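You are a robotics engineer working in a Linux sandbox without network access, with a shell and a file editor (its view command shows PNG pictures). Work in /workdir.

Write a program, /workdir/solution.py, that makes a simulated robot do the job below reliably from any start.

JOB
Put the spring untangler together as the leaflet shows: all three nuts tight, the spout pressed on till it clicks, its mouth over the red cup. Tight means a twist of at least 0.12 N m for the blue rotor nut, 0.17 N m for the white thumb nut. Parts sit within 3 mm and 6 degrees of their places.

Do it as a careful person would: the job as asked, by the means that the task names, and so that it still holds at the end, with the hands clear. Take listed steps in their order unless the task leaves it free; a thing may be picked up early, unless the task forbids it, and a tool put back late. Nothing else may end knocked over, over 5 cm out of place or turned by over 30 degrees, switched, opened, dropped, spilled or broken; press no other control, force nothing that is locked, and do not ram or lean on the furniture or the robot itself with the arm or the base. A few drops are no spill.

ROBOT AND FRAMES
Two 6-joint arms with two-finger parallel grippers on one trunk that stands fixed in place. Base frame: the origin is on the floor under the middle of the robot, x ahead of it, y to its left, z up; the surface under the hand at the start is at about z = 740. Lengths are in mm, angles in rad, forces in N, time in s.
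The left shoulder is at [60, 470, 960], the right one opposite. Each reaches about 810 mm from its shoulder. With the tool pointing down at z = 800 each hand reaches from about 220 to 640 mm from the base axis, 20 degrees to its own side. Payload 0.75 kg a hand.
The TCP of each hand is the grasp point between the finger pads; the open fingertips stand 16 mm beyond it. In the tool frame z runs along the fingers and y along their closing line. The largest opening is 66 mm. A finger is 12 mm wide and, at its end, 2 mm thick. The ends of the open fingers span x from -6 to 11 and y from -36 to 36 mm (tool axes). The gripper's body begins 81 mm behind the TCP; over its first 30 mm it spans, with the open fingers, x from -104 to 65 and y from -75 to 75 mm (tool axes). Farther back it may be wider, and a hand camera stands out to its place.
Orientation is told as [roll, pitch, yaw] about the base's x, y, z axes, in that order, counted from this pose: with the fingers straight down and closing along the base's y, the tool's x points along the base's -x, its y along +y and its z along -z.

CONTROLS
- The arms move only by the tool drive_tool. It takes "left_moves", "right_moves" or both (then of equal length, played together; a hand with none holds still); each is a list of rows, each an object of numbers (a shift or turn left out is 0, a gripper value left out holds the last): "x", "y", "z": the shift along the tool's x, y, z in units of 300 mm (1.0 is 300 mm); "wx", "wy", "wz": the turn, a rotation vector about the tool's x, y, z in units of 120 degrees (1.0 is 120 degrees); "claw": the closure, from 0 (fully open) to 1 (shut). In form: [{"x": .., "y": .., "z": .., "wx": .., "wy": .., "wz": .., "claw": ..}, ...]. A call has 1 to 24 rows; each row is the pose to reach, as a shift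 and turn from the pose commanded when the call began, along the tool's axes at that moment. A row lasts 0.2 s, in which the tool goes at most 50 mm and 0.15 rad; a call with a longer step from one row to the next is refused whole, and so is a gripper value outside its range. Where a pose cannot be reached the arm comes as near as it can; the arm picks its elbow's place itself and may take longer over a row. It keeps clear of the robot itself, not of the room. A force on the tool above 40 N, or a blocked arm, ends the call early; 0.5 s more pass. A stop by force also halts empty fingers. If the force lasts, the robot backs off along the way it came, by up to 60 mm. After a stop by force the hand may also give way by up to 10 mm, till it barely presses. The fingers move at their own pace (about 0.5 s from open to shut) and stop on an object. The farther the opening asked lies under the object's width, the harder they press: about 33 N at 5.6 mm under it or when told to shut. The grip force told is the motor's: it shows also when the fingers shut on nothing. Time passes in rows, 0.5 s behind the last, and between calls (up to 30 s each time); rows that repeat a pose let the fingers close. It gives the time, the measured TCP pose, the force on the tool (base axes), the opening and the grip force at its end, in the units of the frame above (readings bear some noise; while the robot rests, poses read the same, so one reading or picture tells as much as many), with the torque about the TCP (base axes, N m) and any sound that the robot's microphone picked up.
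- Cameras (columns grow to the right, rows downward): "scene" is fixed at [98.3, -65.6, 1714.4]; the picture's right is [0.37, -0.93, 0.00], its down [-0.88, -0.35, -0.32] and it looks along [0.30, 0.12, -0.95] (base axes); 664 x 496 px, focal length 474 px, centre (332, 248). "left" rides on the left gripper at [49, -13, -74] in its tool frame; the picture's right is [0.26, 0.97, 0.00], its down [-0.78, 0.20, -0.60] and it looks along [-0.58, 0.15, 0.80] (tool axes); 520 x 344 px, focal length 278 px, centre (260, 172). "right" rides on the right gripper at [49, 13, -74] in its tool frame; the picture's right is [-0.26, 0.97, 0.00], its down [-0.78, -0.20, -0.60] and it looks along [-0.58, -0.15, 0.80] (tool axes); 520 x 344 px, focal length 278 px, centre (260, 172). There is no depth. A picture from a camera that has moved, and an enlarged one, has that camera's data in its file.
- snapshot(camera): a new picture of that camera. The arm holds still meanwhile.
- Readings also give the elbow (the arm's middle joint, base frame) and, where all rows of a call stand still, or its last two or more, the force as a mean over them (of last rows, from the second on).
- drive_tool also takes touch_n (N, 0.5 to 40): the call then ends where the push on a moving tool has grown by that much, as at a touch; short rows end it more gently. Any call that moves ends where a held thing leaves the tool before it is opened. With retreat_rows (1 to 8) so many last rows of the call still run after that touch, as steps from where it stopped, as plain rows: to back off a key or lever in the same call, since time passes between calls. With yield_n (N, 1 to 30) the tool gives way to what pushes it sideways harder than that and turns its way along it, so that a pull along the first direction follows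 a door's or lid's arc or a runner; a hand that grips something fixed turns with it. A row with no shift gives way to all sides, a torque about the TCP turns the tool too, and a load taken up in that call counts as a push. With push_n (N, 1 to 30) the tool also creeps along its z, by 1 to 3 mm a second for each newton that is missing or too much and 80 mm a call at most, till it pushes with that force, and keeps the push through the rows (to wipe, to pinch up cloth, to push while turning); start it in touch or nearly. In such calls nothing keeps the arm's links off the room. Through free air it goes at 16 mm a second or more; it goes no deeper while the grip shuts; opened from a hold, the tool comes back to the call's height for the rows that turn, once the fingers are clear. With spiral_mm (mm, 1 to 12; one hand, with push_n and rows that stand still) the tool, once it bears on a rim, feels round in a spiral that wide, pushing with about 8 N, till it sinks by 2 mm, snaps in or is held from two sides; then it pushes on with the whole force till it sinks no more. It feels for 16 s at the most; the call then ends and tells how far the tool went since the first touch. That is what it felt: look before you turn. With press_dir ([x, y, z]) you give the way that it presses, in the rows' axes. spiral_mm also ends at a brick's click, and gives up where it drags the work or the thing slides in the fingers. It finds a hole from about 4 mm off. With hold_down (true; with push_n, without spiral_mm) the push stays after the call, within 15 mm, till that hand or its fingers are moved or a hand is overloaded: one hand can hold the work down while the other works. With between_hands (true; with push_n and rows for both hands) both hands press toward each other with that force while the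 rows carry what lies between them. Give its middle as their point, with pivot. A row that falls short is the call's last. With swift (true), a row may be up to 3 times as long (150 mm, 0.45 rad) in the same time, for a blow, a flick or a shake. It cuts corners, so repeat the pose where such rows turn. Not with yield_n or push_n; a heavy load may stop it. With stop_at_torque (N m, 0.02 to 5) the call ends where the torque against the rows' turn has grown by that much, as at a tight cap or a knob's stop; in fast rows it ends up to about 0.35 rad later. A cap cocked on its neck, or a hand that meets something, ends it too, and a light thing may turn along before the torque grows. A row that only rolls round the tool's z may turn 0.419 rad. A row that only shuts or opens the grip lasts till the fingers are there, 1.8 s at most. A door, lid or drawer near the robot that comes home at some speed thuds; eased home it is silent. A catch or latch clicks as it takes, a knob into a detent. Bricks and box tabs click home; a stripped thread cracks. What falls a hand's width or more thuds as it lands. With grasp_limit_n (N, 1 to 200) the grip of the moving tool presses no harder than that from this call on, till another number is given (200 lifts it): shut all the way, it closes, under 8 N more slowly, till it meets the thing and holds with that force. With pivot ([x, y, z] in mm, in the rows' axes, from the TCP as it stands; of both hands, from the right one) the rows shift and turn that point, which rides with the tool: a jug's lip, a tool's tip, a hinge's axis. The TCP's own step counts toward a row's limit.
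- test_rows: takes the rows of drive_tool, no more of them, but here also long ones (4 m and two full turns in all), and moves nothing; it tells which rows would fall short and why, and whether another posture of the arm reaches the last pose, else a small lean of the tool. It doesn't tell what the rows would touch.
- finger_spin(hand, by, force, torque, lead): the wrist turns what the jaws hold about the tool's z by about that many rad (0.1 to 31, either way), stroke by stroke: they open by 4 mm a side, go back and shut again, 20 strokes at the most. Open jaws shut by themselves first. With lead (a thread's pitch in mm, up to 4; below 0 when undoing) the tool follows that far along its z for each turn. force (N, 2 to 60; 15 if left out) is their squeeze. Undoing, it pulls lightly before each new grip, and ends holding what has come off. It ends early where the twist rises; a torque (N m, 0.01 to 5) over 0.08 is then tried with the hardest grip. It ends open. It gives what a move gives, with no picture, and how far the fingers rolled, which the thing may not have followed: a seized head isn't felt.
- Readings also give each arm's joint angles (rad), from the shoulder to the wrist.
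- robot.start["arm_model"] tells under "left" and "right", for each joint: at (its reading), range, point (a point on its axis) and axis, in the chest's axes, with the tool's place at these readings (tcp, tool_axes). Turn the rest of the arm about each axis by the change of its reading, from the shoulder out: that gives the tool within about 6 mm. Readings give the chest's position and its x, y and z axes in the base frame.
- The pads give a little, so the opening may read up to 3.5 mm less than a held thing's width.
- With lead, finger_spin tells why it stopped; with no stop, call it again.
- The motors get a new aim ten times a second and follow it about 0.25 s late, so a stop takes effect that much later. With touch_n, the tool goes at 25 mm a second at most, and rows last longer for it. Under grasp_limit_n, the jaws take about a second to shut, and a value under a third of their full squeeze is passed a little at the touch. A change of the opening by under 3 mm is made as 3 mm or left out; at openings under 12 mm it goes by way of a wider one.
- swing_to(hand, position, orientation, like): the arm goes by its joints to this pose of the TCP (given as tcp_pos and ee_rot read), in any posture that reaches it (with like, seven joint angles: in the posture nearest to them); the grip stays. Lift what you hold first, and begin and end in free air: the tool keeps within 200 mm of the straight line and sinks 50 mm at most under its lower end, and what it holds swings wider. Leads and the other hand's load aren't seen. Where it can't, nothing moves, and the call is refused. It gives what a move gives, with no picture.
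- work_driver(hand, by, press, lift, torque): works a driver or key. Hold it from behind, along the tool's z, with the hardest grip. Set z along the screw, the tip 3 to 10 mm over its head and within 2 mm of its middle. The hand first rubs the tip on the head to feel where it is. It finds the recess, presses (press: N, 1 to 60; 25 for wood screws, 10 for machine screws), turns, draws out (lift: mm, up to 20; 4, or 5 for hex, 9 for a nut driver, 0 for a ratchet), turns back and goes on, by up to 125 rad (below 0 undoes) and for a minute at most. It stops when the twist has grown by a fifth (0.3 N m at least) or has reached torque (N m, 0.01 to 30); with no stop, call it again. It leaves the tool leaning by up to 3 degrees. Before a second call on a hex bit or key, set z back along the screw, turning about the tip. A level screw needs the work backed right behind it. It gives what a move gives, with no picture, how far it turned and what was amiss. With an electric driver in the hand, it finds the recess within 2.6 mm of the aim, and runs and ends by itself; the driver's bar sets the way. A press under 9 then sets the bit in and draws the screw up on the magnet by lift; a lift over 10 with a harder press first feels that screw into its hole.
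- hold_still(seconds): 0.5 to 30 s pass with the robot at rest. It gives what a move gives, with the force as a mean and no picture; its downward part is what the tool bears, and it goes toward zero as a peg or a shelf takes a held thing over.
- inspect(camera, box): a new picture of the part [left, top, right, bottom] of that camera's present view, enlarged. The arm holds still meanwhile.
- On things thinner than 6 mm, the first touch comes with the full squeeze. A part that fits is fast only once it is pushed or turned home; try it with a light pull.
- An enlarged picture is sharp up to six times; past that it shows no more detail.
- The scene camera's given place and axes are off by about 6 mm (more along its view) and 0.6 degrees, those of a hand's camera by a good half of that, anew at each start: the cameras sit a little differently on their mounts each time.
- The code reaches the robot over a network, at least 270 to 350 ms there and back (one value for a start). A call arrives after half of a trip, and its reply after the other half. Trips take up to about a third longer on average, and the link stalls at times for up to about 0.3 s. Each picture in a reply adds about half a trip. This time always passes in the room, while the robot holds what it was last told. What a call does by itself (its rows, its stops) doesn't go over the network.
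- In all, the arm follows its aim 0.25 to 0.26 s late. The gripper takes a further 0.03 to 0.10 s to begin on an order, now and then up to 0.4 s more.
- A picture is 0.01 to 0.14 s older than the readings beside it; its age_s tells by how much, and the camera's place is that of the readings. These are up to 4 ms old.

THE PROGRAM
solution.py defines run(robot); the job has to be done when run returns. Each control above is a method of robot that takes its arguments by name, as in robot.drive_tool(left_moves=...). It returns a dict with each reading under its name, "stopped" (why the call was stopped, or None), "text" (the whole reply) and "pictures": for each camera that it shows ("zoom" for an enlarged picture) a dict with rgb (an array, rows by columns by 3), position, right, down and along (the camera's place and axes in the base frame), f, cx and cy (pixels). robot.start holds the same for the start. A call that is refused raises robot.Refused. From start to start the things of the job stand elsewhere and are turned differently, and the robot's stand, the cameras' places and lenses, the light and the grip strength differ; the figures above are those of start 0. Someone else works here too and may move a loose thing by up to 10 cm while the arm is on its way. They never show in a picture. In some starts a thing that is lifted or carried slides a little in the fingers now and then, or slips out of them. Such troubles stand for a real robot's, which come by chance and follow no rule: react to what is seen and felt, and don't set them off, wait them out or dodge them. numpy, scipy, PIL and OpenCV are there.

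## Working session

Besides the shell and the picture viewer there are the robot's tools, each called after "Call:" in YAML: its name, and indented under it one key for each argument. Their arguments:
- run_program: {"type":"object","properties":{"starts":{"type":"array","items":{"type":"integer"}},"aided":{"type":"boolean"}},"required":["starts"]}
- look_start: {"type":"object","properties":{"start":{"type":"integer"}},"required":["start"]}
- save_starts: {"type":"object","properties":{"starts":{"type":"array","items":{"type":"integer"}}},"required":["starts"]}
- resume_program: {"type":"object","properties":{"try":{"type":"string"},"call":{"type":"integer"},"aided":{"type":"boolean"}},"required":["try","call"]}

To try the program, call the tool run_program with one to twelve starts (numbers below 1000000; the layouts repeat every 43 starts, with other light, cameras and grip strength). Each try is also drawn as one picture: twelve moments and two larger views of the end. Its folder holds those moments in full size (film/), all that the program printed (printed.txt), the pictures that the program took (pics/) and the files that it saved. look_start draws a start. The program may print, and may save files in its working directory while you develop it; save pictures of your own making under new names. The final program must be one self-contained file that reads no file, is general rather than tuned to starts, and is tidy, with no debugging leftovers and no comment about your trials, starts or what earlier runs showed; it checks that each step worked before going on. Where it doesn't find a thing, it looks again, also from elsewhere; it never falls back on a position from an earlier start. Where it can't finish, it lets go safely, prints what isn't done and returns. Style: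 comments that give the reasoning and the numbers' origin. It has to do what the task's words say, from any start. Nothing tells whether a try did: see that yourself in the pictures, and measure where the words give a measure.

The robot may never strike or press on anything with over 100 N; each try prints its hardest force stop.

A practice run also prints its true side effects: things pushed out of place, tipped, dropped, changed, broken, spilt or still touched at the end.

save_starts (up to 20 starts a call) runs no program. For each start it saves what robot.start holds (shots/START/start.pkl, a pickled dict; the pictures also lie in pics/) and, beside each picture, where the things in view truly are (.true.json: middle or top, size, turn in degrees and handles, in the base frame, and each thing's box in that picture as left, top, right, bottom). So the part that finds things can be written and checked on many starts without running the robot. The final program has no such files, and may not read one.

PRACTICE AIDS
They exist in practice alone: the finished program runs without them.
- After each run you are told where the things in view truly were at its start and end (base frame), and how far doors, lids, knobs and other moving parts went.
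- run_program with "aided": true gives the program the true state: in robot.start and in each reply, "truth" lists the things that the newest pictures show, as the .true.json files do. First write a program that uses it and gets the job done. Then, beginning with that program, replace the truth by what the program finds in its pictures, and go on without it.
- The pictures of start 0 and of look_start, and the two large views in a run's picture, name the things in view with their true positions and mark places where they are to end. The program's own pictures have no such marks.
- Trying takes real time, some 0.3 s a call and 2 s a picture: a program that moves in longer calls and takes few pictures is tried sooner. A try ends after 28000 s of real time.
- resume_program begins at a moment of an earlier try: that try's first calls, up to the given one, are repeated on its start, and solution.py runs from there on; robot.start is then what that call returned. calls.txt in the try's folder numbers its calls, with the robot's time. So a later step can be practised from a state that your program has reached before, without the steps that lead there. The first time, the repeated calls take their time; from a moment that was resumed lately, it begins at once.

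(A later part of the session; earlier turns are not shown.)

```bash
cd /workdir && cat src/10_geom.py src/20_shapes.py src/25_parts.py
```

```text
"""Puts the spring untangler together with two soft, inexact arms.

Order, from the leaflet: base, rotor, blue nut, drum, lid, two white nuts, cup, spout, funnel.

The arms' readings are off by degrees and their joints stick, so every part has a measured edge
model that is fitted to the pictures: on the table to grasp it, in the fingers to know how it is
held, and on the base to know where the hand truly is. Lengths are in mm, angles in rad, and a
pose is a 4 x 4 matrix.
"""
from copy import copy
from functools import lru_cache
from itertools import product

import cv2
import numpy as np
from scipy import ndimage
from scipy.optimize import least_squares
from scipy.spatial import ConvexHull, cKDTree
from scipy.spatial.transform import Rotation

PI, DEG = np.pi, np.pi / 180
UP = np.array([0.0, 0.0, 1.0])
TABLE = 740.0
HANDS = ("left", "right")


class Trouble(Exception):
    """A step can't be carried out as things stand."""


# --------------------------------------------------------------------------------------- poses

def turn(vector):
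    return Rotation.from_rotvec(vector).as_matrix()


def turn_of(R):
    return Rotation.from_matrix(R[:3, :3]).as_rotvec()


def rx(a):
    c, s = np.cos(a), np.sin(a)
    return np.array([[1, 0, 0], [0, c, -s], [0, s, c]])


def ry(a):
    c, s = np.cos(a), np.sin(a)
    return np.array([[c, 0, s], [0, 1, 0], [-s, 0, c]])


def rz(a):
    c, s = np.cos(a), np.sin(a)
    return np.array([[c, -s, 0], [s, c, 0], [0, 0, 1]])


def pose(p=(0, 0, 0), R=None):
    T = np.eye(4)
    T[:3, 3] = p
    if R is not None:
        T[:3, :3] = R
    return T


def inv(T):
    return pose(-T[:3, :3].T @ T[:3, 3], T[:3, :3].T)


def apply(T, points):
    return np.asarray(points, float) @ T[:3, :3].T + T[:3, 3]


def nudge(x):
    """The pose of a six-vector: shift, then rotation vector."""
    return pose(x[:3], turn(x[3:]))


def gap(A, B):
    """The six-vector that leads from A to B, in A's axes."""
    D = inv(A) @ B
    return np.r_[D[:3, 3], turn_of(D)]


def adjoint(T):
    """Takes a six-vector in T's own axes to the axes that T is given in."""
    R, A = T[:3, :3], np.zeros((6, 6))
    A[:3, :3] = A[3:, 3:] = R
    A[:3, 3:] = np.cross(T[:3, 3], R.T).T
    return A


def spread(shift, degrees):
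    """Covariance of a six-vector from its standard deviations."""
    return np.diag(np.r_[np.ones(3) * shift, np.ones(3) * degrees * DEG] ** 2)


def flat(x, y, yaw=0.0, z=TABLE):
    return pose((x, y, z), rz(yaw))


def yaw_of(T):
    return np.arctan2(T[1, 0], T[0, 0])


def tilt_of(T):
    return np.arccos(np.clip(T[2, 2], -1, 1))


def wrap(a):
    return (a + PI) % (2 * PI) - PI


def norm(v):
    return float(np.linalg.norm(v))


def unit(v):
    return np.asarray(v, float) / norm(v)


def blend(A, B, t):
    x = gap(A, B)
    return A @ nudge(t * x)


# ---------------------------------------------------------------------------------- kinematics

# Link lengths and the upper arm's crank, from the joint points of robot.start["arm_model"].
UPPER_ARM, FOREARM, HAND, CRANK = 305.9, 300.0, 200.0, 0.1974
SHOULDER = {"left": np.array([60.0, 470.0, 960.0]), "right": np.array([60.0, -470.0, 960.0])}
MIRROR = {"left": -1, "right": 1}
JOINT_LOW = np.array([-3.05, -1.81, 0.22, -3.05, -1.83, -3.05])
JOINT_HIGH = np.array([3.05, 1.22, 3.10, 3.05, 2.19, 3.05])
DOWN = np.diag([-1.0, 1.0, -1.0])


def forward(hand, q):
    s = MIRROR[hand]
    waist = rz(s * q[0])
    fore = waist @ ry(q[1] + q[2])
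    R = fore @ rz(s * q[3]) @ ry(q[4]) @ rz(s * q[5])
    upper = waist @ ry(q[1] + CRANK)
    return pose(SHOULDER[hand] + UPPER_ARM * upper[:, 2] + FOREARM * fore[:, 2] + HAND * R[:, 2], R)


def backward(hand, T, like=None):
    """Joint angles with the elbow up, nearest to `like`; None where the arm is too short."""
    s = MIRROR[hand]
    w = T[:3, 3] - HAND * T[:3, 2] - SHOULDER[hand]
    d = norm(w)
    if not 100 < d < UPPER_ARM + FOREARM - 0.01:
        return None
    heading = np.arctan2(w[1], w[0])
    inner = np.arccos((UPPER_ARM ** 2 + d * d - FOREARM ** 2) / (2 * UPPER_ARM * d))
    q1 = np.arctan2(np.hypot(w[0], w[1]), w[2]) - inner - CRANK
    q2 = np.arccos((d * d - UPPER_ARM ** 2 - FOREARM ** 2) / (2 * UPPER_ARM * FOREARM)) + CRANK
    M = (rz(heading) @ ry(q1 + q2)).T @ T[:3, :3]
    q3, q4 = np.arctan2(M[1, 2], M[0, 2]), np.arccos(np.clip(M[2, 2], -1, 1))
    q5 = np.arctan2(M[2, 1], -M[2, 0])
    if abs(wrap(s * q3 - (0 if like is None else like[3]))) > PI / 2:
        q3, q4, q5 = wrap(q3 + PI), -q4, wrap(q5 + PI)
    q = np.array([s * heading, q1, q2, s * q3, q4, s * q5])
    if like is not None:
        q[5] = like[5] + wrap(q[5] - like[5])
    return q


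def jacobian(hand, q):
    """Shift of the TCP and turn of the tool, in base axes, for each joint."""
    s = MIRROR[hand]
    T, waist = forward(hand, q), rz(s * q[0])
    fore = waist @ ry(q[1] + q[2])
    elbow = SHOULDER[hand] + UPPER_ARM * (waist @ ry(q[1] + CRANK))[:, 2]
    wrist = T[:3, 3] - HAND * T[:3, 2]
    axes = np.array([s * UP, waist[:, 1], waist[:, 1], s * fore[:, 2],
                     (fore @ rz(s * q[3]))[:, 1], s * T[:3, 2]])
    points = np.array([SHOULDER[hand], SHOULDER[hand], elbow, wrist, wrist, wrist])
    return np.vstack([np.cross(axes, T[:3, 3] - points).T, axes.T])


def camera_mount(hand):
    """The hand camera's nominal pose in the tool frame, as the task gives it."""
    s = MIRROR[hand]
    axes = np.array([[-0.2567 * s, 0.9665, 0], [-0.7752, -0.2060 * s, -0.5972],
                     [-0.5772, -0.1532 * s, 0.8021]])
    return pose((48.9, 12.6 * s, -74.1), Rotation.from_matrix(axes.T).as_matrix())


# -------------------------------------------------------------------------------------- shapes

class Shape:
    """A rigid thing: the edges that a picture shows of it, coloured spots, and its solid."""

    def __init__(self):
        self.points, self.tangents = np.zeros((0, 3)), np.zeros((0, 3))
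        self.spots, self.spot_normals, self.colours = np.zeros((0, 3)), np.zeros((0, 3)), []
        self.limbs, self.pipes = [], []               # outlines that depend on the viewpoint
        self.cones, self.blocks, self.balls = [], [], []
        self.underside = None                         # a Shape of edges that show from below only

    def edge(self, points, tangents):
        self.points = np.vstack([self.points, points])
        self.tangents = np.vstack([self.tangents, tangents])

    def circle(self, x, y, z, r, first=0.0, last=2 * PI, step=2.0):
        n = max(int(r * (last - first) / step), int(2.5 * (last - first)))
        a = first + (np.arange(n) + 0.5) / n * (last - first)
        self.edge(np.c_[x + r * np.cos(a), y + r * np.sin(a), z + 0 * a],
                  np.c_[-np.sin(a), np.cos(a), 0 * a])

    def line(self, a, b, step=2.5):
        a, b = np.array(a, float), np.array(b, float)
        n = max(2, int(norm(b - a) / step))
        t = (np.arange(n)[:, None] + 1) / (n + 1)
        self.edge(a + t * (b - a), np.tile(unit(b - a), (n, 1)))

    def cone(self, x, y, z0, z1, r0, r1=None, outline=True, solid=True):
        cone = (x, y, z0, z1, r0, r0 if r1 is None else r1)
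        if outline:
            self.limbs.append(cone)
        if solid:
            self.cones.append(cone)

    def hull(self, corners):
        hull = ConvexHull(corners)
        planes = np.unique(hull.equations.round(5), axis=0)
        self.blocks.append((planes[:, :3], -planes[:, 3], hull.points[hull.simplices]))

    def block(self, low, high):
        self.hull(list(product(*zip(low, high))))

    def paint(self, colour, spots, normals=UP):
        spots = np.array(spots, float)
        self.spots = np.vstack([self.spots, spots])
        self.spot_normals = np.vstack([self.spot_normals, np.broadcast_to(normals, spots.shape)])
        self.colours += [colour] * len(spots)

    def paint_ring(self, colour, x, y, z, r, n, facing=(0, 1)):
        """Spots on a circle; `facing` is their normal's outward and upward part."""
        a = (np.arange(n) + 0.5) * 2 * PI / n
        out = np.c_[np.cos(a), np.sin(a), 0 * a]
        self.paint(colour, [x, y, z] + r * out, facing[0] * out + facing[1] * UP)

    def bottom(self, colour, *radii):
        """A flat underside with circles of these radii on it."""
        self.underside = Shape()
        for r in radii:
            self.underside.circle(0, 0, 0, r, step=min(0.2 * r, 2))
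        self.paint_ring(colour, 0, 0, 0, 0.8 * max(radii), 10, (0, -1))

    def edges(self, eye):
        """Edge points and their tangents as seen from `eye`, hidden ones included."""
        shapes = [self, self.underside] if self.underside and eye[2] < 0 else [self]
        P, T = [s.points for s in shapes], [s.tangents for s in shapes]
        for x, y, z0, z1, r0, r1 in self.limbs:
            e = eye - [x, y, z0]
            cosine = (r0 + (r1 - r0) / (z1 - z0) * e[2]) / max(np.hypot(e[0], e[1]), 1e-6)
            if abs(cosine) > 0.95:
                continue
            n = max(2, int(np.hypot(z1 - z0, r1 - r0) / 2.5))
            t = (np.arange(n)[:, None] + 1) / (n + 1)
            for side in (1, -1):
                a = np.arctan2(e[1], e[0]) + side * np.arccos(cosine)
                out = np.array([np.cos(a), np.sin(a), 0])
                low, high = [x, y, z0] + r0 * out, [x, y, z1] + r1 * out
                P.append(low + t * (high - low))
                T.append(np.tile(unit(high - low), (n, 1)))
        for middle, along, r in self.pipes:
            v = eye - middle
            v -= along * (v * along).sum(1, keepdims=True)
            d = np.maximum(np.linalg.norm(v, axis=1, keepdims=True), r)
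            for side in (1, -1):
                P.append(middle + r / d * (r / d * v
                                           + side * np.sqrt(1 - (r / d) ** 2) * np.cross(along, v)))
                T.append(along)
        return np.vstack(P), np.vstack(T)

    def hides(self, P, eye, grow=-0.3):
        """Which of the points the solid, grown by `grow`, covers as seen from `eye`."""
        D = eye - P
        hidden = np.zeros(len(P), bool)
        for normals, limits, _ in self.blocks:
            room, rate = limits + grow - P @ normals.T, D @ normals.T
            t = room / np.where(abs(rate) < 1e-9, 1e-9, rate)
            hidden |= (np.where(rate <= -1e-9, t, 0).max(1).clip(0)
                       < np.where(rate > -1e-9, t, 1).min(1).clip(None, 1))
        for centre, r in self.balls:
            t = (((centre - P) * D).sum(1) / (D * D).sum(1)).clip(0, 1)
            hidden |= np.linalg.norm(centre - P - t[:, None] * D, axis=1) < r + grow
        rise = np.where(abs(D[:, 2]) < 1e-9, 1e-9, D[:, 2])
        for x, y, z0, z1, r0, r1 in self.cones:
            a, b = (z0 - grow - P[:, 2]) / rise, (z1 + grow - P[:, 2]) / rise
            low, high = np.minimum(a, b).clip(0), np.maximum(a, b).clip(None, 1)
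            slope = (r1 - r0) / (z1 - z0)
            r, dr, off = r0 + grow + slope * (P[:, 2] - z0), slope * rise, P[:, :2] - [x, y]
            A = (D[:, :2] ** 2).sum(1) - dr * dr
            B, C = (off * D[:, :2]).sum(1) - r * dr, (off * off).sum(1) - r * r
            nearest = np.clip(-B / np.maximum(A, 1e-9), low, np.maximum(low, high))
            hidden |= (low < high) & (np.min([A * t * t + 2 * B * t + C
                                              for t in (low, nearest, high)], axis=0) < 0)
        return hidden

    def skin(self, step=3.0):
        """Points all over the solid's surface, for keeping clear of it."""
        out = []
        for x, y, z0, z1, r0, r1 in self.cones or self.limbs:
            rings = [(z0 + t * (z1 - z0), r0 + t * (r1 - r0))
                     for t in np.linspace(0, 1, int((z1 - z0) / step) + 2)]
            if self.cones:
                rings += [(z1, r) for r in np.arange(0, r1, step)]
            for z, r in rings:
                a = np.linspace(0, 2 * PI, int(2 * PI * r / step) + 4)
                out.append(np.c_[x + r * np.cos(a), y + r * np.sin(a), z + 0 * a])
        for a, b, c in (triangle for *_, triangles in self.blocks for triangle in triangles):
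            for t in np.linspace(0, 1, int(max(norm(b - a), norm(c - a)) / step) + 2):
                out.append(np.linspace(a + t * (b - a), a + t * (c - a),
                                       int(t * norm(c - b) / step) + 2))
        ways = np.array([unit(v) for v in np.mgrid[-1:2, -1:2, -1:2].reshape(3, -1).T if v.any()])
        out = np.vstack(out + [centre + r * ways for centre, r in self.balls])
        return out[np.unique((out / (0.7 * step)).round(), axis=0, return_index=True)[1]]


# All sizes below were measured by fitting these same edges to close-ups from many sides. A part's
# origin is the middle of its underside, and z points up as it sits in the finished untangler.
RING_TOP, DISC_TOP, COLLAR_TOP, SHAFT_TIP, ROD_TIP = 72.0, 76.2, 80.2, 109.6, 166.0
ROD_Y, DISH_X, DISH_FLOOR, DISH_TOP = 52.0, 92.0, 72.0, 78.0
ROTOR_HEIGHT, DRUM_HEIGHT, LID_THICK = 16.0, 70.0, 8.0
SOCKET_X, SOCKET_TOP, SPIGOT_X, SPIGOT_TOP = -18.0, 22.0, 24.0, 20.0
SPOUT_RISE, SPOUT_SPAN, SPOUT_COLLAR, FUNNEL_SUNK = 33.0, 67.0, 15.7, 17.0
PLATE = np.array([(-58, -62), (126, -62), (126, 62), (-58, 62)], float)


def base_shape():
    """Origin on the table under the shaft; x points to the cup's dish."""
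    s = Shape()
    for a, b in zip(PLATE, np.roll(PLATE, 1, 0)):
        s.line((*a, 10), (*b, 10), step=4)
    s.block((-58, -62, 0), (126, 62, 10))
    s.paint("grey", [(x, y, 10) for x in range(-48, 120, 24) for y in (-52, -26, 26, 52)])
    s.cone(0, 0, 10, 66, 41.9)                                                     # motor
    s.circle(0, 0, 11, 41.8, step=4)
    s.paint_ring("blue", 0, 0, 22, 41.7, 16, (1, 0))
    s.cone(0, 0, 66, RING_TOP, 47, outline=False)
    s.circle(0, 0, 66, 47, step=4)
    s.circle(0, 0, RING_TOP, 47, step=3)
    s.cone(0, 0, 70, DISC_TOP, 36, outline=False)
    s.circle(0, 0, DISC_TOP, 36, step=3)
    s.paint_ring("grey", 0, 0, DISC_TOP, 26, 12)
    s.block((-10, -61, 65), (10, 61, 71.4))                                        # the rods' ears
    for side in (1, -1):
        corners = [(x, side * y, 71.4) for x, y in ((-10, 47), (-10, 61), (10, 61), (10, 47))]
        for a, b in zip(corners, corners[1:]):
            s.line(a, b)
        s.cone(0, side * ROD_Y, RING_TOP, ROD_TIP - 1, 2.8)
        s.circle(0, side * ROD_Y, ROD_TIP, 2)
    s.cone(0, 0, 75, COLLAR_TOP, 7, outline=False)                                 # shaft
    s.circle(0, 0, COLLAR_TOP, 7)
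    s.cone(0, 0, COLLAR_TOP, 95.4, 3.9)
    s.cone(0, 0, 95.4, SHAFT_TIP - 1, 2.8)
    s.circle(0, 0, SHAFT_TIP, 2)
    s.cone(DISH_X, 0, 10, 66, 11.9)                                                # dish
    s.cone(DISH_X, 0, 66, DISH_TOP, 28.5)
    s.circle(DISH_X, 0, 66, 28.5, step=3)
    s.circle(DISH_X, 0, DISH_TOP + 0.4, 28.5, step=3)
    s.circle(DISH_X, 0, DISH_TOP - 0.4, 24.7, step=3)
    s.paint_ring("grey", DISH_X, 0, DISH_TOP, 14, 6)
    return s


def rotor_shape():
    s = Shape()
    s.cone(0, 0, 0, 4, 29, outline=False)
    s.circle(0, 0, 4, 29)
    s.cone(0, 0, 4, ROTOR_HEIGHT, 9)
    s.circle(0, 0, ROTOR_HEIGHT, 9, step=1)
    s.circle(0, 0, ROTOR_HEIGHT, 4.15, step=1)
    s.block((-28, -1.5, 0), (28, 1.5, 14))
    s.block((-1.5, -28, 0), (1.5, 28, 14))
    for k in range(4):
        for side in (1.5, -1.5):
            s.line(rz(k * PI / 2) @ (10, side, 14), rz(k * PI / 2) @ (28, side, 14))
    s.paint_ring("orange", 0, 0, 4, 24, 16)
    s.paint_ring("orange", 0, 0, ROTOR_HEIGHT, 6.5, 6)
    s.bottom("orange", 29, 4.15)
    return s


def nut_shape(colour, r, height, boss):
    s = Shape()
    s.cone(0, 0, 0, 5.6, boss, outline=False)
    s.cone(0, 0, 5.6, height, r)
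    s.circle(0, 0, height, r, step=1)
    s.circle(0, 0, 5.6, r)
    s.circle(0, 0, height, 3.05, step=0.6)
    s.paint_ring(colour, 0, 0, height, r - 2.5, 12)
    s.paint_ring(colour, 0, 0, height, 5.5, 6)
    s.paint_ring(colour, 0, 0, 10, r, 10, (1, 0))
    s.paint("dark", [(0, 0, height), (0, 0, 0)], [UP, -UP])
    s.bottom(colour, boss, 3.05)
    return s


def drum_shape():
    s = Shape()
    s.cone(0, 0, 0, DRUM_HEIGHT, 40, solid=False)              # one sees through it
    for z, r in product((0, DRUM_HEIGHT), (37, 40)):
        s.circle(0, 0, z, r, step=2.5)
    for z in (15, 35, 55):
        s.paint_ring("glass", 0, 0, z, 40, 14, (1, 0))
    return s


def lid_shape():
    """The spigot for the spout lies toward +x, the funnel's socket toward -x."""
    s, big, small = Shape(), 43.0, 9.1
    a = np.arcsin((big - small) / ROD_Y)
    for half in (0, PI):
        s.circle(0, 0, LID_THICK, big, half - a, half + a)
        s.circle(0, ROD_Y * np.cos(half), LID_THICK, small, half + a, half + PI - a)
        s.circle(0, ROD_Y * np.cos(half), LID_THICK, 3.85, step=0.8)
        for side in (1, -1):
            s.line(rz(half) @ (side * big * np.cos(a), big * np.sin(a), LID_THICK),
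                   rz(half) @ (side * small * np.cos(a), ROD_Y + small * np.sin(a), LID_THICK))
    s.underside = Shape()
    s.underside.edge(s.points * (1, 1, 0), s.tangents)
    s.underside.circle(SOCKET_X, 0, 0, 9.35)
    s.underside.circle(SPIGOT_X, 0, 0, 4.75, step=1)
    for t in np.linspace(-1, 1, 17):
        s.cone(0, t * ROD_Y, 0, LID_THICK, big - (big - small) * abs(t), outline=False)
    s.cone(SOCKET_X, 0, LID_THICK, SOCKET_TOP, 12.4, outline=False)
    s.circle(SOCKET_X, 0, SOCKET_TOP, 12.4)
    s.circle(SOCKET_X, 0, SOCKET_TOP, 9.35)
    s.cone(SPIGOT_X, 0, LID_THICK, SPIGOT_TOP - 1, 7.9)
    s.circle(SPIGOT_X, 0, SPIGOT_TOP, 7.0, step=1)
    s.circle(SPIGOT_X, 0, SPIGOT_TOP, 4.75, step=1)
    s.paint("dark", [(x * k, y, LID_THICK) for k in (1, -1) for x, y in
                     ((3, 0), (36, 12), (36, -12), (24, 28), (24, -28), (8, 24), (8, -24),
                      (10, 44), (10, -44))])
    s.paint_ring("grey", SPIGOT_X, 0, SPIGOT_TOP, 6.2, 6)
    s.paint_ring("dark", 0, 0, 0, 34, 10, (0, -1))
    return s


def cup_shape():
    s = Shape()
    s.cone(0, 0, 0, 48, 24)
    s.circle(0, 0, 48, 24, step=1.5)
    s.circle(0, 0, 48, 21.8, step=1.5)
    s.circle(0, 0, 0, 24)
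    s.paint_ring("red", 0, 0, 48, 19, 12)
    for z in (8, 36):
        s.paint_ring("red", 0, 0, z, 24, 12, (1, 0))
    s.paint_ring("red", 0, 0, 0, 16, 10, (0, -1))
    return s


def funnel_shape():
    s = Shape()
    s.cone(0, 0, 0, 13, 8)
    s.cone(0, 0, 13, 42, 9, 28)
    s.cone(0, 0, 42, 52, 28)
    s.circle(0, 0, 52, 28, step=1.5)
    s.circle(0, 0, 52, 25.8, step=1.5)
    s.circle(0, 0, 42, 28)
    s.paint_ring("yellow", 0, 0, 52, 23, 14)
    s.paint_ring("yellow", 0, 0, 52, 12, 6)
    for z, r in ((6, 8), (20, 13.6), (34, 22.8), (46, 28)):
        s.paint_ring("yellow", 0, 0, z, r, 10, (1, -0.6 * (13 < z < 42)))
    s.bottom("yellow", 7.7, 5.5)
    return s


def spout_shape():
    """Origin in the mouth of the collar that goes on the lid; x points to the outlet."""
    s, r, inner, outer, mouth = Shape(), 7.9, 10.0, 16.0, -8.0
    path = [((0, 0, z), UP) for z in np.linspace(SPOUT_COLLAR + 1.5, SPOUT_RISE - inner, 3)]
    path += [((inner * (1 - np.cos(a)), 0, SPOUT_RISE - inner * (1 - np.sin(a))),
              (np.sin(a), 0, np.cos(a))) for a in np.linspace(0, PI / 2, 9)[1:-1]]
    path += [((x, 0, SPOUT_RISE), (1, 0, 0)) for x in np.linspace(inner, SPOUT_SPAN - outer, 18)]
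    path += [((SPOUT_SPAN - outer * (1 - np.sin(a)), 0, SPOUT_RISE - outer * (1 - np.cos(a))),
              (np.cos(a), 0, -np.sin(a))) for a in np.linspace(0, PI / 2, 11)[1:-1]]
    middle, along = (np.array(v, float) for v in zip(*path))
    s.pipes.append((middle, along, r))
    s.balls += [(centre, r - 0.2) for centre in middle]
    s.cone(0, 0, 0, SPOUT_COLLAR, 11)
    s.cone(SPOUT_SPAN, 0, mouth, SPOUT_RISE - outer, r)
    s.circle(0, 0, 0, 11, step=1.5)
    s.circle(0, 0, SPOUT_COLLAR, 11, step=1.5)
    s.circle(SPOUT_SPAN, 0, mouth, r, step=1.5)
    inside = [*middle[::2], *[(SPOUT_SPAN, 0, z) for z in (-3, 2, 7, 12)],
              *[(x, 0, z) for x in (-6, 0, 6) for z in (4, 11)]]
    s.paint("white", inside, (0, 0, 0))                       # no normal: seen from any side
    return s


def board_shape():
    """The wooden peg board: no part of the job, but parts may lie on or against it."""
    s, corners = Shape(), np.array([(-49, -62), (49, -62), (49, 62), (-49, 62)])
    for a, b in zip(corners, np.roll(corners, 1, 0)):
        s.line((*a, 12), (*b, 12))
    s.block((-49, -62, 0), (49, 62, 12))
    for x, y, low, top, r in ((-10.8, 28.3, 12, 26, 4.7), (-31, -40, 12, 25.6, 11),
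                              (-31, -40, 25.6, 38, 6.5), (36.2, -41.4, 12, 20.5, 10.3)):
        s.cone(x, y, low, top, r, outline=False)
        s.circle(x, y, top, r, step=2.5)
    s.paint("wood", [(x, y, 12) for x in range(-40, 41, 20) for y in range(-52, 53, 26)])
    return s


SHAPES = {"base": base_shape(), "board": board_shape(), "rotor": rotor_shape(),
          "drum": drum_shape(), "lid": lid_shape(), "cup": cup_shape(), "funnel": funnel_shape(),
          "spout": spout_shape(), "blue nut": nut_shape("blue", 11.5, 14, 7.2),
          "white nut": nut_shape("white", 12.1, 15, 7.6)}


@lru_cache(maxsize=None)
def skin(name):
    if name == "drum":                                # its edge model has no solid
        return np.vstack([SHAPES[name].skin(2.5) * (k, k, 1) for k in (1, 37 / 40)])
    return SHAPES[name].skin(2.5)


def size_of(name):
    return np.ptp(skin(name), axis=0).max() / 2


def colour_of(name):
    colours = SHAPES[name].colours
    return max(colours, key=colours.count)


def middle_of(name, T):
    points = skin(name)
    return apply(T, (points.min(0) + points.max(0)) / 2)


FINGER_TIP, PAD_X, WIDEST = 16.0, 3.4, 66.0


@lru_cache(maxsize=None)
def fingers_shape(opening):
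    """Both fingers in the tool frame: wedges whose middle lies PAD_X off the wrist's axis."""
    s = Shape()
    for side in (1, -1):
        def corner(back, across, outer):
            half, y = ((5.0 + 0.21 * back, min(1.8 + 0.43 * back, 26)) if outer
                       else (4.6 + 0.35 * back, 0.095 * back))
            return PAD_X + across * min(half, 28), side * (opening / 2 + y), FINGER_TIP - back
        s.hull([corner(*c) for c in product((0, 56, 67, 92), (1, -1), (0, 1))])
        s.line(corner(0.1, 1, 0), corner(0.4, -1, 0), step=1.5)
        s.line(corner(1, 1, 1), corner(33, 1, 1), step=1.5)
        s.line(corner(1, -1, 0), corner(30, -1, 0), step=1.5)
    return s


def hand_shape():
    """The gripper behind the fingers: rail, camera, the block opposite it, and the wrist."""
    s = Shape()
    s.block((-25, -76, -112), (28, 76, -76))
    s.block((25, -28, -105), (66, 28, -67))
    s.block((-114, -28, -150), (-25, 28, -100))
    s.block((-40, -42, -240), (40, 42, -112))
    return s


# ------------------------------------------------------------------------------ parts and holds

class Hold:
    """A way to grip a part: the tool's pose in the part's frame, and the width between the pads."""

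    def __init__(self, contact, closing, approach, width, beyond=6.0, pad=PAD_X, fits=True, cost=0.0):
        R = np.array([np.cross(closing, approach), closing, approach]).T
        self.G = pose(contact - R @ (pad, 0, FINGER_TIP - beyond), R)
        self.width, self.fits, self.cost = width, fits, cost          # fits: good for assembling
        self.opening = min(width + 13, WIDEST)

    def slid(self, G):
        """This hold as it has really turned out."""
        hold = copy(self)
        hold.G = G
        return hold


def fan(contact, closing, approach, width, leans, both=False, **details):
    """Holds that lean about the closing line, so that the pads stay flat on the part."""
    closings = [np.array(closing, float)] + both * [-np.array(closing, float)]
    return [Hold(np.array(contact, float), c, turn(np.multiply(closing, lean * DEG)) @ approach,
                 width, **details) for c in closings for lean in leans]


def make_holds():
    x, y, down = np.eye(3)[0], np.eye(3)[1], -UP
    upright = (0, 15, -15, 30, -30, 42, -42, 52, -52)
    fallen = (70, -70, 90, -90, 110, -110, 135, -135, 160, -160, 180)
    holds = {
        "rotor": fan((20, 0, 11.5), y, down, 3, upright[:7], beyond=5),
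        "drum": fan((0, 38.5, 62), y, down, 3, upright, True, beyond=7),
        "lid": [h for a in np.arange(12) * PI / 6
                for h in fan((SOCKET_X, 0, 17), rz(a) @ y, down, 24.8, upright[:7], beyond=5.5)],
        "cup": fan((0, 0, 36), y, down, 48, upright),
        "funnel": fan((0, 0, 47), y, down, 56, upright),
        "spout": fan((3, 0, 23.5), y, down, 15.8, (0, 12, -12), True),
        "base": [h for a in np.arange(24) * PI / 12
                 for h in fan((DISH_X, 0, 72), rz(a) @ y, down, 57, upright)]}
    for side in (1, -1):
        holds["base"] += fan((0, side * 56, 69), side * x, down, 20, (-22, -32, -42), True, cost=1)
        for along in (30, 38, 46):
            holds["spout"] += fan((along, 0, SPOUT_RISE), UP, side * y, 15.8, upright, True,
                                  beyond=4.5, fits=False)
        for leg, width in (((SPOUT_SPAN, 0, 3), 15.8), ((0, 0, 8), 22)):
            holds["spout"] += fan(leg, x, side * y, width, upright, True, beyond=4.5, fits=False,
                                  cost=0.5)
    for name, width in (("blue nut", 23), ("white nut", 24.4)):
        # To be spun, a nut has to sit on the wrist's axis.
        holds[name] = fan((0, 0, 10), y, down, width, (0,), pad=0)
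        holds[name] += fan((0, 0, 10), y, down, width, upright[1:] + fallen, fits=False)
    return holds


HOLDS = make_holds()
ROUND = [pose(R=rz(a)) for a in np.arange(24) * PI / 12]
# Turns about its own axis that leave a part looking the same.
SAME = {"rotor": ROUND[::6], "lid": ROUND[:1], "spout": ROUND[:1], "base": ROUND[:1]}


class Part:
    """`place` is its pose on the base, `entry` how far above that it meets what it goes on."""

    def __init__(self, name, place=(0, 0, 0), entry=0.0):
        self.name, self.shape = name, SHAPES[name]
        self.place, self.entry = pose(place), entry
        self.hover = 45.0 if name == "drum" else entry + 16           # the drum, over the rotor
        self.T, self.fitted = None, False             # T: where it lies; None while not known
        self.hold = None                              # the last one it was taken with
        self.height, self.tight = 0.0, False          # of a nut on its thread
        self.same = SAME.get(name, ROUND)
        self.turns = ROUND if name == "rotor" else self.same          # that it may be fitted with


def make_parts():
    """In the leaflet's order."""
    hub, lid = COLLAR_TOP + ROTOR_HEIGHT, RING_TOP + DRUM_HEIGHT
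    top = lid + LID_THICK
    return [Part("rotor", (0, 0, COLLAR_TOP), SHAFT_TIP - COLLAR_TOP),
            Part("blue nut", (0, 0, hub), SHAFT_TIP - hub),
            Part("drum", (0, 0, RING_TOP), DISC_TOP - RING_TOP),
            Part("lid", (0, 0, lid), ROD_TIP - lid),
            Part("white nut", (0, ROD_Y, top), ROD_TIP - top),
            Part("white nut", (0, -ROD_Y, top), ROD_TIP - top),
            Part("cup", (DISH_X, 0, DISH_FLOOR), DISH_TOP - DISH_FLOOR),
            Part("spout", (SPIGOT_X, 0, top), SPIGOT_TOP - LID_THICK),
            Part("funnel", (SOCKET_X, 0, lid + SOCKET_TOP - FUNNEL_SUNK), FUNNEL_SUNK)]


# Thin plastic is held gently, in N.
GRIP_LIMIT = {"cup": 12, "funnel": 12}


def laid(name, R):
    """The pose in which a thing in this attitude touches the table, centred on the origin."""
    points = skin(name) @ R[:3, :3].T
    low, high = points.min(0), points.max(0)
    return pose(-np.r_[(low + high)[:2] / 2, low[2]], R[:3, :3])


def make_rests():
    """The attitudes in which each thing can lie on the table, the usual one first."""
    side, over = ry(PI / 2), rx(PI)
    # On its side the funnel rests on its band and the tip of its stem, the spout on its collar.
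    rests = {"blue nut": [side, over], "white nut": [side, over], "cup": [side, over],
             "rotor": [over], "lid": [over], "drum": [side], "base": [], "board": [],
             "funnel": [ry(np.arctan2(42, 20)), over]}
    rests = {name: [np.eye(3)] + more for name, more in rests.items()}
    rests["spout"] = [ry(2.5 * DEG) @ rx(side * 90 * DEG) for side in (1, -1)]
    return {name: [laid(name, R) for R in rests[name]] for name in rests}


RESTS = make_rests()


def levelled(name, T):
    """T set exactly to a resting attitude, if it is within 4 degrees of one."""
    middle = skin(name).mean(0)
    for rest in RESTS[name] if name != "spout" else []:
        up = T[:3, :3] @ rest[2, :3]
        if name not in SAME:                          # a round thing rests at any turn
            up = T[:3, :3] @ np.r_[unit(T[2, :2] + 1e-9) * norm(rest[2, :2]), rest[2, 2]]
        if up[2] > np.cos(4 * DEG):
            R = turn(np.cross(up, UP)) @ T[:3, :3]
            return pose(apply(T, middle) - R @ middle, R)
    return T


def spinless(part, cov):
    """Takes the freedom to turn about its own axis from a round thing: no picture shows it."""
    if part.name in SAME:
        return cov
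    keep = np.diag([1, 1, 1, 1, 1, 0.0])
    return keep @ cov @ keep + spread(0.01, 0.01)


def resting(part, T, shift, height=0.8, tilt=0.5):
    """Uncertainty of a thing that lies on the table and may be `shift` mm off."""
    if part.name == "spout":                          # it lies at any angle, propped on other things
        height, tilt = max(height, 0.5 + 0.5 * shift), max(tilt, 1 + shift)
    return spinless(part, seen_from(pose(middle_of(part.name, T)), T, (shift, shift, height),
                                    (tilt, tilt, 1.5 * shift)))


def convincing(name, found):
    return found.count >= 20 and found.edges > 0.45 and (found.paint > 0.45 or name == "drum")
```

```bash
cd /workdir && cat src/30_vision.py src/50_room.py
```

```text
# -------------------------------------------------------------------------------------- vision

# Colours are told in log(R/G), log(B/G) and log brightness. The table's green, the commonest colour
# of any view, gives each camera's cast: neutral grey lies this far from it.
GREY_FROM_GREEN = np.array([0.24, 0.17, 0.0])
# Hue (degrees), its half width and the least strength of each paint in that plane.
PAINTS = {"orange": (-52, 16, 0.62), "red": (-8, 18, 0.5), "yellow": (-83, 12, 0.85),
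          "blue": (139, 28, 0.35), "green": (-143, 20, 0.17), "wood": (-55, 18, 0.3)}
WAYS = 8                                              # edge directions that are told apart


def ramp(v, low, high):
    return np.clip((v - low) / (high - low), 0, 1)


def log_colour(rgb):
    v = np.log(cv2.GaussianBlur(rgb.astype(np.float32), (0, 0), 0.9) + 6)
    return np.dstack([v[..., 0] - v[..., 1], v[..., 2] - v[..., 1], v.mean(2)])


def table_colour(rgb):
    """The table's log colour and the share of the picture that it fills."""
    v = log_colour(rgb)
    green = (v[..., 0] < -0.07) & (v[..., 1] < -0.13) & (v[..., 2] > 3.5)
    return (np.median(v[green], axis=0), green.mean()) if green.any() else (None, 0.0)


class Picture:
    def __init__(self, data, green, camera=None):
        self.rgb, self.f, self.green, self.camera = data["rgb"], float(data["f"]), green, camera
        self.q = self.opening = None                  # of the arm that carries the camera
        self.centre = np.array([data["cx"], data["cy"]]) - 0.5
        self.size = np.array(self.rgb.shape[1::-1])
        axes = np.array([data["right"], data["down"], data["along"]]).T
        self.told = pose(data["position"], Rotation.from_matrix(axes).as_matrix())
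        self.pose = self.told                         # replaced by the calibrated pose
        self.blinds = []                              # (shape, pose in the camera's frame)
        self.cache = {}
        self.grain = float(np.median(np.linalg.norm(self.soft[2:] - self.soft[:-2], axis=2))) / 2

    @property
    def soft(self):
        """The picture smoothed; the square root evens out the grain between light and dark."""
        if "soft" not in self.cache:
            self.cache["soft"] = np.sqrt(cv2.GaussianBlur(self.rgb.astype(np.float32), (0, 0), 0.9) + 4)
        return self.cache["soft"]

    def pixels(self, in_camera):
        return self.centre + self.f * in_camera[..., :2] / np.maximum(in_camera[..., 2:], 1.0)

    def project(self, points):
        return self.pixels(apply(inv(self.pose), points))

    def inside(self, uv, margin=3):
        return ((uv >= margin) & (uv <= self.size - 1 - margin)).all(-1)

    def colour(self, name):
        """How well each pixel matches a colour, 0 to 1."""
        if "hue" not in self.cache:
            v = log_colour(self.rgb) - (self.green + GREY_FROM_GREEN).astype(np.float32)
            self.cache["hue"] = (np.arctan2(v[..., 1], v[..., 0]) / DEG,
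                                 np.hypot(v[..., 0], v[..., 1]), v[..., 2])
        if name not in self.cache:
            hue, strength, light = self.cache["hue"]

            def near(middle, width):
                return ramp(abs((hue - middle + 180) % 360 - 180), 1.4 * width, 0.8 * width)
            if name in PAINTS:
                middle, width, least = PAINTS[name]
                match = near(middle, width) * ramp(strength, 0.6 * least, 1.1 * least)
            elif name == "glass":                     # the drum turns the green behind it bluish
                match = near(172, 22) * ramp(strength, 0.07, 0.13) * ramp(strength, 0.45, 0.3)
            else:
                low, high = {"grey": (-0.5, -0.2), "white": (-0.1, 0.3), "dark": (-0.1, -0.4)}[name]
                match = ramp(strength, 0.2, 0.11) * ramp(light, low, high)
            self.cache[name] = match.astype(np.float32)
        return self.cache[name]

    def evidence(self, blur, colours):
        """Maps of edge strength for each direction, then of the colours, at half size."""
        if "ways" not in self.cache:
            gx, gy = (cv2.Sobel(self.soft, -1, *d, ksize=5) / 128 for d in ((1, 0), (0, 1)))
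            xx, xy, yy = ((a * b).sum(2) for a, b in ((gx, gx), (gx, gy), (gy, gy)))
            xx, xy, yy = (cv2.GaussianBlur(m, (0, 0), 1.0) for m in (xx, xy, yy))
            scale = xx + yy + (0.03 + 1.5 * self.grain) ** 2
            self.cache["ways"] = [
                np.maximum(((xx - yy) * c + 2 * xy * s) / scale, 0) ** 2
                for c, s in np.float32([(np.cos(a), np.sin(a)) for a in np.arange(WAYS) * 2 * PI / WAYS])]
        key = (blur, tuple(colours))
        if key not in self.cache:
            def smooth(m, sigma):
                half = cv2.resize(m.astype(np.float32), None, fx=0.5, fy=0.5,
                                  interpolation=cv2.INTER_AREA)
                return cv2.GaussianBlur(half, (0, 0), max(sigma / 2, 0.3))
            # Busy backgrounds such as the leaflet have edges everywhere: only the excess counts.
            busy = smooth(np.mean(self.cache["ways"], axis=0), 10)
            maps = [(smooth(m, blur) - busy) * (1 + blur / 4) for m in self.cache["ways"]]
            maps += [smooth(self.colour(name), blur / 2) - 0.3 for name in colours]
            self.cache[key] = np.pad(np.array(maps), ((0, 0), (1, 1), (1, 1)))
        return self.cache[key]

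    def look_up(self, maps, layer, uv):
        u = np.clip(uv[..., 0] * 0.5 + 1.25, 0, maps.shape[2] - 1).astype(np.int32)
        v = np.clip(uv[..., 1] * 0.5 + 1.25, 0, maps.shape[1] - 1).astype(np.int32)
        return maps[layer, v, u]

    def crossings(self, uv, normal, reach):
        """Edge strength along each normal, out to `reach` pixels either way."""
        steps = np.arange(-reach - 1, reach + 2)[None, :, None]
        along, total = np.c_[-normal[:, 1], normal[:, 0]], 0
        for side in (-3, -1.5, 0, 1.5, 3):
            at = (uv[:, None] + steps * normal[:, None] + side * along[:, None]).astype(np.float32)
            total = total + cv2.remap(self.soft, at[..., 0], at[..., 1], cv2.INTER_CUBIC,
                                      borderMode=cv2.BORDER_REPLICATE)
        return np.linalg.norm(total[:, 2:] - total[:, :-2], axis=2) / 10


class Sight:
    """What one picture should show of a body: a list of (shape, pose on the body)."""

    def __init__(self, picture, body, T, others=()):
        self.picture = picture
        self.to_camera = inv(picture.pose) @ T
        eye = inv(self.to_camera)[:3, 3]
        solids = [(s, inv(A), -0.3) for s, A in body]
        solids += [(s, inv(A) @ T, 1.0) for s, A in others]
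        solids += [(s, inv(A) @ self.to_camera, 1.5) for s, A in picture.blinds]

        def shown(P, own=True):
            in_camera = apply(self.to_camera, P)
            ok = (in_camera[:, 2] > 15) & picture.inside(picture.pixels(in_camera))
            for shape, A, grow in solids[0 if own else len(body):]:
                ok[ok] = ~shape.hides(apply(A, P[ok]), apply(A, eye), grow)
            return ok
        edges = [(s.edges(apply(inv(A), eye)), A) for s, A in body]
        P = np.vstack([apply(A, p) for (p, _), A in edges])
        tangents = np.vstack([t @ A[:3, :3].T for (_, t), A in edges])
        ok = shown(P)
        self.points, self.in_camera = P[ok], apply(self.to_camera, P[ok])
        self.uv = picture.pixels(self.in_camera)
        t = picture.pixels(apply(self.to_camera, P[ok] + 0.05 * tangents[ok])) - self.uv
        self.normal = np.c_[t[:, 1], -t[:, 0]] / (np.linalg.norm(t, axis=1, keepdims=True) + 1e-12)
        spots = np.vstack([apply(A, s.spots) for s, A in body])
        facing = np.vstack([s.spot_normals @ A[:3, :3].T for s, A in body])
        any_side = ~facing.any(1)
        ok = np.where(any_side, shown(spots, own=False), shown(spots + 0.5 * facing)
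                      & ((facing * (eye - spots)).sum(1) > 0.15 * norm(eye)))
        self.spots = spots[ok]
        self.colours = [c for c, k in zip(sum((s.colours for s, _ in body), []), ok) if k]

    def slopes(self):
        """Pixels that each edge point moves along its normal for a six-vector of the body."""
        c, n = self.in_camera, self.normal
        g = np.c_[n / c[:, 2:], -(n * c[:, :2]).sum(1) / c[:, 2] ** 2] @ self.to_camera[:3, :3]
        return self.picture.f * np.c_[g, np.cross(self.points, g)]

    def offsets(self, sigma):
        """Distance to the likeliest edge along each normal, and a weight (0 where none shows)."""
        reach = int(2.5 * sigma + 2)
        E = self.picture.crossings(self.uv, self.normal, reach)
        steps, middle = np.arange(1 - reach, reach), E[:, 1:-1]
        floor = 0.015 + 1.2 * self.picture.grain
        peak = (middle >= E[:, :-2]) & (middle > E[:, 2:]) & (middle > floor)
        merit = peak * np.sqrt(np.minimum(middle, 0.5)) * np.exp(-0.5 * (steps / sigma) ** 2)
        i, j = np.arange(len(E)), merit.argmax(1)
        a, b, c = E[i, j], E[i, j + 1], E[i, j + 2]
        found = merit.max(1) > 0
        between = np.where(found, 0.5 * (a - c) / np.minimum(a - 2 * b + c, -1e-9), 0)
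        return steps[j] + between, found * ramp(b, 0.5 * floor, 0.15 + 2 * floor)

    def merit(self, R, p, blur):
        """Evidence for the body moved by each of the turns R and shifts p."""
        names = sorted(set(self.colours))
        skip = max(1, len(self.points) // 220)
        n = self.normal[::skip]
        layer = np.r_[np.round(np.arctan2(n[:, 1], n[:, 0]) / PI * WAYS) % WAYS,
                      [WAYS + names.index(c) for c in self.colours]].astype(int)
        weight = np.r_[np.full(len(n), 1 / max(len(n), 1)),
                       np.full(len(self.spots), 0.6 / max(len(self.spots), 8))]
        P = np.vstack([self.points[::skip], self.spots]).astype(np.float32)
        C = self.to_camera
        moved = P @ (C[:3, :3] @ R).transpose(0, 2, 1).astype(np.float32)
        moved += apply(C, p)[:, None].astype(np.float32)
        maps = self.picture.evidence(blur, names)
        return self.picture.look_up(maps, layer, self.picture.pixels(moved)) @ weight

    def paint_match(self):
        if not len(self.spots):
            return 0.0
        uv = self.picture.pixels(apply(self.to_camera, self.spots)).round().astype(int)
        return float(np.mean([self.picture.colour(c)[v, u] for c, (u, v) in zip(self.colours, uv)]))


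class Fit:
    """A fitted pose. `edges` is the share of its edges found, `paint` that of its colours."""

    def __init__(self, T, information, edges, paint, count):
        self.T, self.information = T, information
        self.edges, self.paint, self.count = edges, paint, count
        self.merit = edges + 0.4 * paint


def settle(pictures, body, T, prior, cov, others=(), sigmas=(3, 2, 1.5, 1.2, 1)):
    """Robust least squares on the edges nearest to where the pose T puts them."""
    stiff = np.linalg.inv(cov)
    for sigma in sigmas:
        sights = [s for s in (Sight(p, body, T, others) for p in pictures) if len(s.points)]
        if not sights:
            return Fit(T, np.zeros((6, 6)), 0.0, 0.0, 0)
        d, w = (np.concatenate(v) for v in zip(*(s.offsets(sigma) for s in sights)))
        J, x, off = np.vstack([s.slopes() for s in sights]), np.zeros(6), gap(T, prior)
        for _ in range(4):
            # Neighbouring points err together, so each counts as good to about 1.5 px only.
            weight = 0.45 * w / (1 + ((d - J @ x) / (0.6 * sigma)) ** 2)
            information = J.T @ (weight[:, None] * J)
            x = np.linalg.solve(information + stiff, J.T @ (weight * d) + stiff @ off)
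        T = T @ nudge(x)
    found = np.exp(-0.5 * ((d - J @ x) / 0.9) ** 2) * np.minimum(2 * w, 1)
    return Fit(T, information, float(found.mean()), np.mean([s.paint_match() for s in sights]),
               len(d))


def fit(pictures, body, prior, cov, others=(), rivals=3):
    """The body's pose near `prior`: a population search on blurred evidence, then `settle`."""
    sights = [s for s in (Sight(p, body, prior, others) for p in pictures) if len(s.points) > 8]
    if not sights:
        return Fit(prior, np.zeros((6, 6)), 0.0, 0.0, 0)
    root = np.linalg.cholesky(cov)
    moves = np.vstack([s.slopes() for s in sights]) @ root
    # Steps are scaled so that each direction moves the edges by about the present blur.
    power, axes = np.linalg.eigh(moves.T @ moves / len(moves))
    reach = np.sqrt(power.clip(1e-9))
    rng = np.random.default_rng(0)
    z = np.vstack([np.zeros(6), 1.3 * rng.normal(size=(min(int(60 * reach[-1]) + 200, 2500), 6))])
    for blur in [b for b in (12, 6, 3) if b < reach[-1]] + [1.5]:
        for size in (1.0, 0.6, 0.35):
            x = z @ root.T
            merit = sum(s.merit(turn(x[:, 3:]), x[:, :3], blur) for s in sights) / len(sights)
            z = z[np.argsort(0.003 * (z * z).sum(1) - merit)]
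            best = []                                 # unlike leaders, so that rivals stay alive
            for candidate in z[:200]:
                if len(best) < 12 and all(norm((candidate - b) @ axes * reach) > size * blur
                                          for b in best):
                    best.append(candidate)
            best = np.array(best)
            step = np.minimum(size * blur / reach, 0.6) * rng.normal(size=(420, 6))
            parents = (len(best) * rng.random(420) ** 2).astype(int)
            z = np.vstack([best, best[parents] + step @ axes.T])
    starts = [prior @ nudge(root @ b) for b in best[:1]]
    starts += [prior @ nudge(root @ b) for b in best[1:]
               if norm((b - best[0]) @ axes * reach) > 2][:rivals - 1]
    rough = [settle(pictures, body, T, prior, cov, others, (2.5, 1.5)) for T in starts]
    return settle(pictures, body, max(rough, key=lambda f: f.merit).T, prior, cov, others,
                  (1.5, 1.2, 1))


def scan(picture, name, body, cell):
    """(merit, rest, pose) of the likeliest ways in which a thing rests with its middle in this cell."""
    middle, radius = cell.mean(0), size_of(name)
    scale, blur = picture.f / norm(middle - picture.pose[:3, 3]), 1.2 + 0.08 * radius
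    spots = np.mgrid[cell[0, 0]:cell[-1, 0]:1.4 * blur, cell[0, 1]:cell[-1, 1]:1.4 * blur,
                     TABLE:TABLE + 1].reshape(3, -1).T
    uv = picture.project(spots + UP * skin(name)[:, 2].mean() * (name != "spout"))
    spots, uv = spots[picture.inside(uv)], uv[picture.inside(uv)].astype(int)
    if name != "drum":                                # its colour depends on what is behind it
        colour = picture.colour(colour_of(name))
        near, far = (cv2.blur(colour, (int(k * radius * scale) + 1,) * 2)[uv[:, 1], uv[:, 0]]
                     for k in (1.4, 5))
        spots = spots[(near > 0.12) & ((far < 0.55) | (radius > 30))]     # else it is the leaflet
    found = []
    for number, rest in enumerate(RESTS[name] if len(spots) else []):
        still = name not in SAME and abs(rest[2, 2]) > 0.99
        for yaw in np.arange(0, 1 if still else 90 if name == "rotor" else 360, 10) * DEG:
            T = flat(*spots.mean(0)[:2], yaw) @ rest
            sight, shifts = Sight(picture, body, T), (spots - spots.mean(0))
            if len(sight.points) > 8:
                merit = sight.merit(np.eye(3)[None].repeat(len(spots), 0), shifts @ T[:3, :3],
                                    round(blur * scale, 0) + 0.5)
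                for _ in range(2):
                    k = merit.argmax()
                    found.append((merit[k], number, pose(shifts[k]) @ T))
                    merit[np.linalg.norm(spots - spots[k], axis=1) < radius] = -np.inf
    return found


def spill(picture, name, T):
    """The share of a thing's colour just outside its outline: high on a patch that is too big."""
    uv = picture.project(apply(T, skin(name))).astype(np.int32)
    outside = cv2.fillConvexPoly(np.ones(picture.rgb.shape[:2], np.uint8), cv2.convexHull(uv), 0)
    mm = cv2.distanceTransform(outside, cv2.DIST_L2, 3) * norm((T - picture.pose)[:3, 3]) / picture.f
    ring = (mm > 2) & (mm < 7)
    return float(picture.colour(colour_of(name))[ring].mean()) if ring.any() else 0.0


def alone(name):
    return [(SHAPES[name], np.eye(4))]


def seen_from(camera, T, shift, degrees):
    """What a camera's pose error means as an error of the body at T."""
    A = adjoint(inv(T) @ camera)
    return A @ spread(shift, degrees) @ A.T


# ------------------------------------------------------------------------------- keeping clear

@lru_cache(maxsize=None)
def gripper(opening):
    """Points on the gripper in the tool frame, each with the radius that it stands for."""
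    fingers, hand = fingers_shape(opening), hand_shape().skin(13)
    near, far = fingers.skin(3), fingers.skin(7)
    fingers = np.vstack([near[near[:, 2] > -6], far[far[:, 2] <= -6]])
    return np.vstack([np.c_[fingers, np.where(fingers[:, 2] > -6, 0, 1.5)],
                      np.c_[hand, np.full(len(hand), 6.0)]])


class Room:
    """Obstacles as a cloud of points."""

    def __init__(self, *clouds):
        self.tree = cKDTree(np.vstack([[(0, 0, -1000)], *clouds]), balanced_tree=False)

    def clearance(self, T, cloud, most=20.0):
        d = self.tree.query(apply(T, cloud[:, :3]), distance_upper_bound=most + 6)[0]
        return min(float((d - cloud[:, 3]).min()), most)


def above_table(T, cloud):
    return float((cloud[:, :3] @ T[2, :3] - cloud[:, 3]).min()) + T[2, 3] - TABLE


class Clutter:
    """Whatever has no model, as a height map. A spot is free once any camera has seen the green
    table through it, and a thing reaches up only as far as such free spots let it."""
    CELL, LEVELS = 5.0, np.arange(2.0, 270, 8)

    def __init__(self):
        self.xy = np.stack(np.mgrid[150:760:self.CELL, -600:520:self.CELL], -1)
        self.levels = np.full(self.xy.shape[:2], len(self.LEVELS))
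        self.paper = np.zeros(self.levels.shape, bool)

    def carve(self, picture):
        def shows(mask, xy, z):
            seen = apply(inv(picture.pose), np.c_[xy, np.full(len(xy), TABLE + z)])
            uv = picture.pixels(seen)
            ok = (seen[:, 2] > 20) & picture.inside(uv, 0)
            ok[ok] = mask[tuple(uv[ok].round().astype(int).T[::-1])]
            return ok
        green = ndimage.binary_erosion(picture.colour("green") > 0.6)
        for k, z in enumerate(self.LEVELS):
            cells = self.levels > k
            self.levels[cells] = np.where(shows(green, self.xy[cells], z), k, self.levels[cells])
        pale = shows(picture.colour("white") > 0.5, self.xy.reshape(-1, 2), 0)
        self.paper |= pale.reshape(self.paper.shape)

    def explain(self, points, margin=9.0):
        """Takes out the cells under a thing that has a model."""
        hull = ConvexHull(points[:, :2]).equations
        self.levels[(self.xy @ hull[:, :2].T + hull[:, 2] < margin).all(-1)] = 0

    def depth(self, free):
        return ndimage.distance_transform_edt(~free) * self.CELL

    def points(self):
        free = self.levels == 0
        hull = ConvexHull(self.xy[free]).equations
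        on_table = (self.xy @ hull[:, :2].T + hull[:, 2] < 0).all(-1)
        # The leaflets are the wide pale things; they are tents, 265 high with sides of slope 3.
        leaflet = ndimage.binary_opening(self.paper & ~free, np.ones((22, 22)))
        leaflet = ndimage.binary_dilation(leaflet, iterations=3)
        depth = self.depth(free)
        limit = np.where(leaflet, 10 + 3 * depth, np.minimum(30 + 6 * depth, 130) * on_table)
        height = np.minimum(np.r_[0, self.LEVELS + 4][self.levels], limit)
        height *= ndimage.binary_opening(~free, np.ones((2, 2)))      # single cells are grain
        lowest = ndimage.minimum_filter(height, 3)
        out = [np.c_[self.xy[height > 0], TABLE + height[height > 0]]]
        for z in self.LEVELS:
            side = (lowest <= z) & (z < height)
            out.append(np.c_[self.xy[side], np.full(side.sum(), TABLE + z)])
        return np.vstack(out)


# The front edge of the robot's own platform, which stands 90 mm above the table.
PLATFORM = np.mgrid[150:196:9, -600:601:9, 790:836:9].reshape(3, -1).T.astype(float)


def strain(arm, T, like=None):
    """How awkward it is for the arm to hold the tool at T (inf if it can't), and the posture."""
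    q = arm.joints(T, like)
    if q is None or q[4] < 0.25 or abs(q[3]) > 1.45 or abs(q[5]) > 2.9:
        return np.inf, None
    # Near full stretch the arm's friction is felt many times over along its reach.
    stretch = norm(T[:3, 3] - HAND * T[:3, 2] - SHOULDER[arm.hand])
    if stretch > 597:
        return np.inf, None
    lean = np.arccos(np.clip(-T[2, 2], -1, 1))
    return ((max(stretch - 500, 0) / 45) ** 2 + (lean / 0.55) ** 2 + q[3] ** 2
            + (q[5] / 3.5) ** 2), q


def backed(T, distance):
    return T @ pose((0, 0, -distance))


def raised(T, height):
    return pose((0, 0, height)) @ T


def route(arm, goal, room, cloud):
    """Joint postures to `goal` by the lowest way that keeps 20 mm clear, or less near its ends;
    and by how much the best way falls short of that."""
    def lifted(q, height):
        T = arm.tool(q)
        if T[2, 3] >= height:
            return []
        inward = np.r_[unit((SHOULDER[arm.hand] - T[:3, 3])[:2]), 0]
        path = []
        for z in np.linspace(T[2, 3], height, int((height - T[2, 3]) / 50) + 2)[1:]:
            for pull in range(0, 200, 10):            # high up, the arm doesn't reach as far out
                up = pose(pull * inward + (z - T[2, 3]) * UP) @ T
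                if norm(up[:3, 3] - HAND * up[:3, 2] - SHOULDER[arm.hand]) < 598:
                    break
            q = arm.joints(up, q)
            if q is None:
                break
            path.append(q)
        return path

    def clear(q):
        T = arm.tool(q)
        return min(room.clearance(T, cloud), above_table(T, cloud))
    ends = [(arm.tool(q), clear(q) - 2) for q in (arm.q, goal)]
    best = -np.inf, None
    for height in (0, 840, 890, 940, 990, 1040, 1100, 1160):
        corners = [arm.q, *lifted(arm.q, height), *lifted(goal, height)[::-1], goal]
        path = [q for a, b in zip(corners, corners[1:])
                for q in np.linspace(a, b, int(abs((b - a) * (3, 3, 2, 1, 1, 0.6)).max() / 0.1) + 2)[1:]]
        spare = 0.0
        for q in path:
            wanted = min([19] + [c + 0.2 * norm(arm.tool(q)[:3, 3] - T[:3, 3]) for T, c in ends])
            spare = min(spare, clear(q) - wanted)
            if spare < best[0]:
                break
        if spare > best[0]:
            best = spare, path
        if spare >= 0:
            break
    return best[1], -best[0]
```

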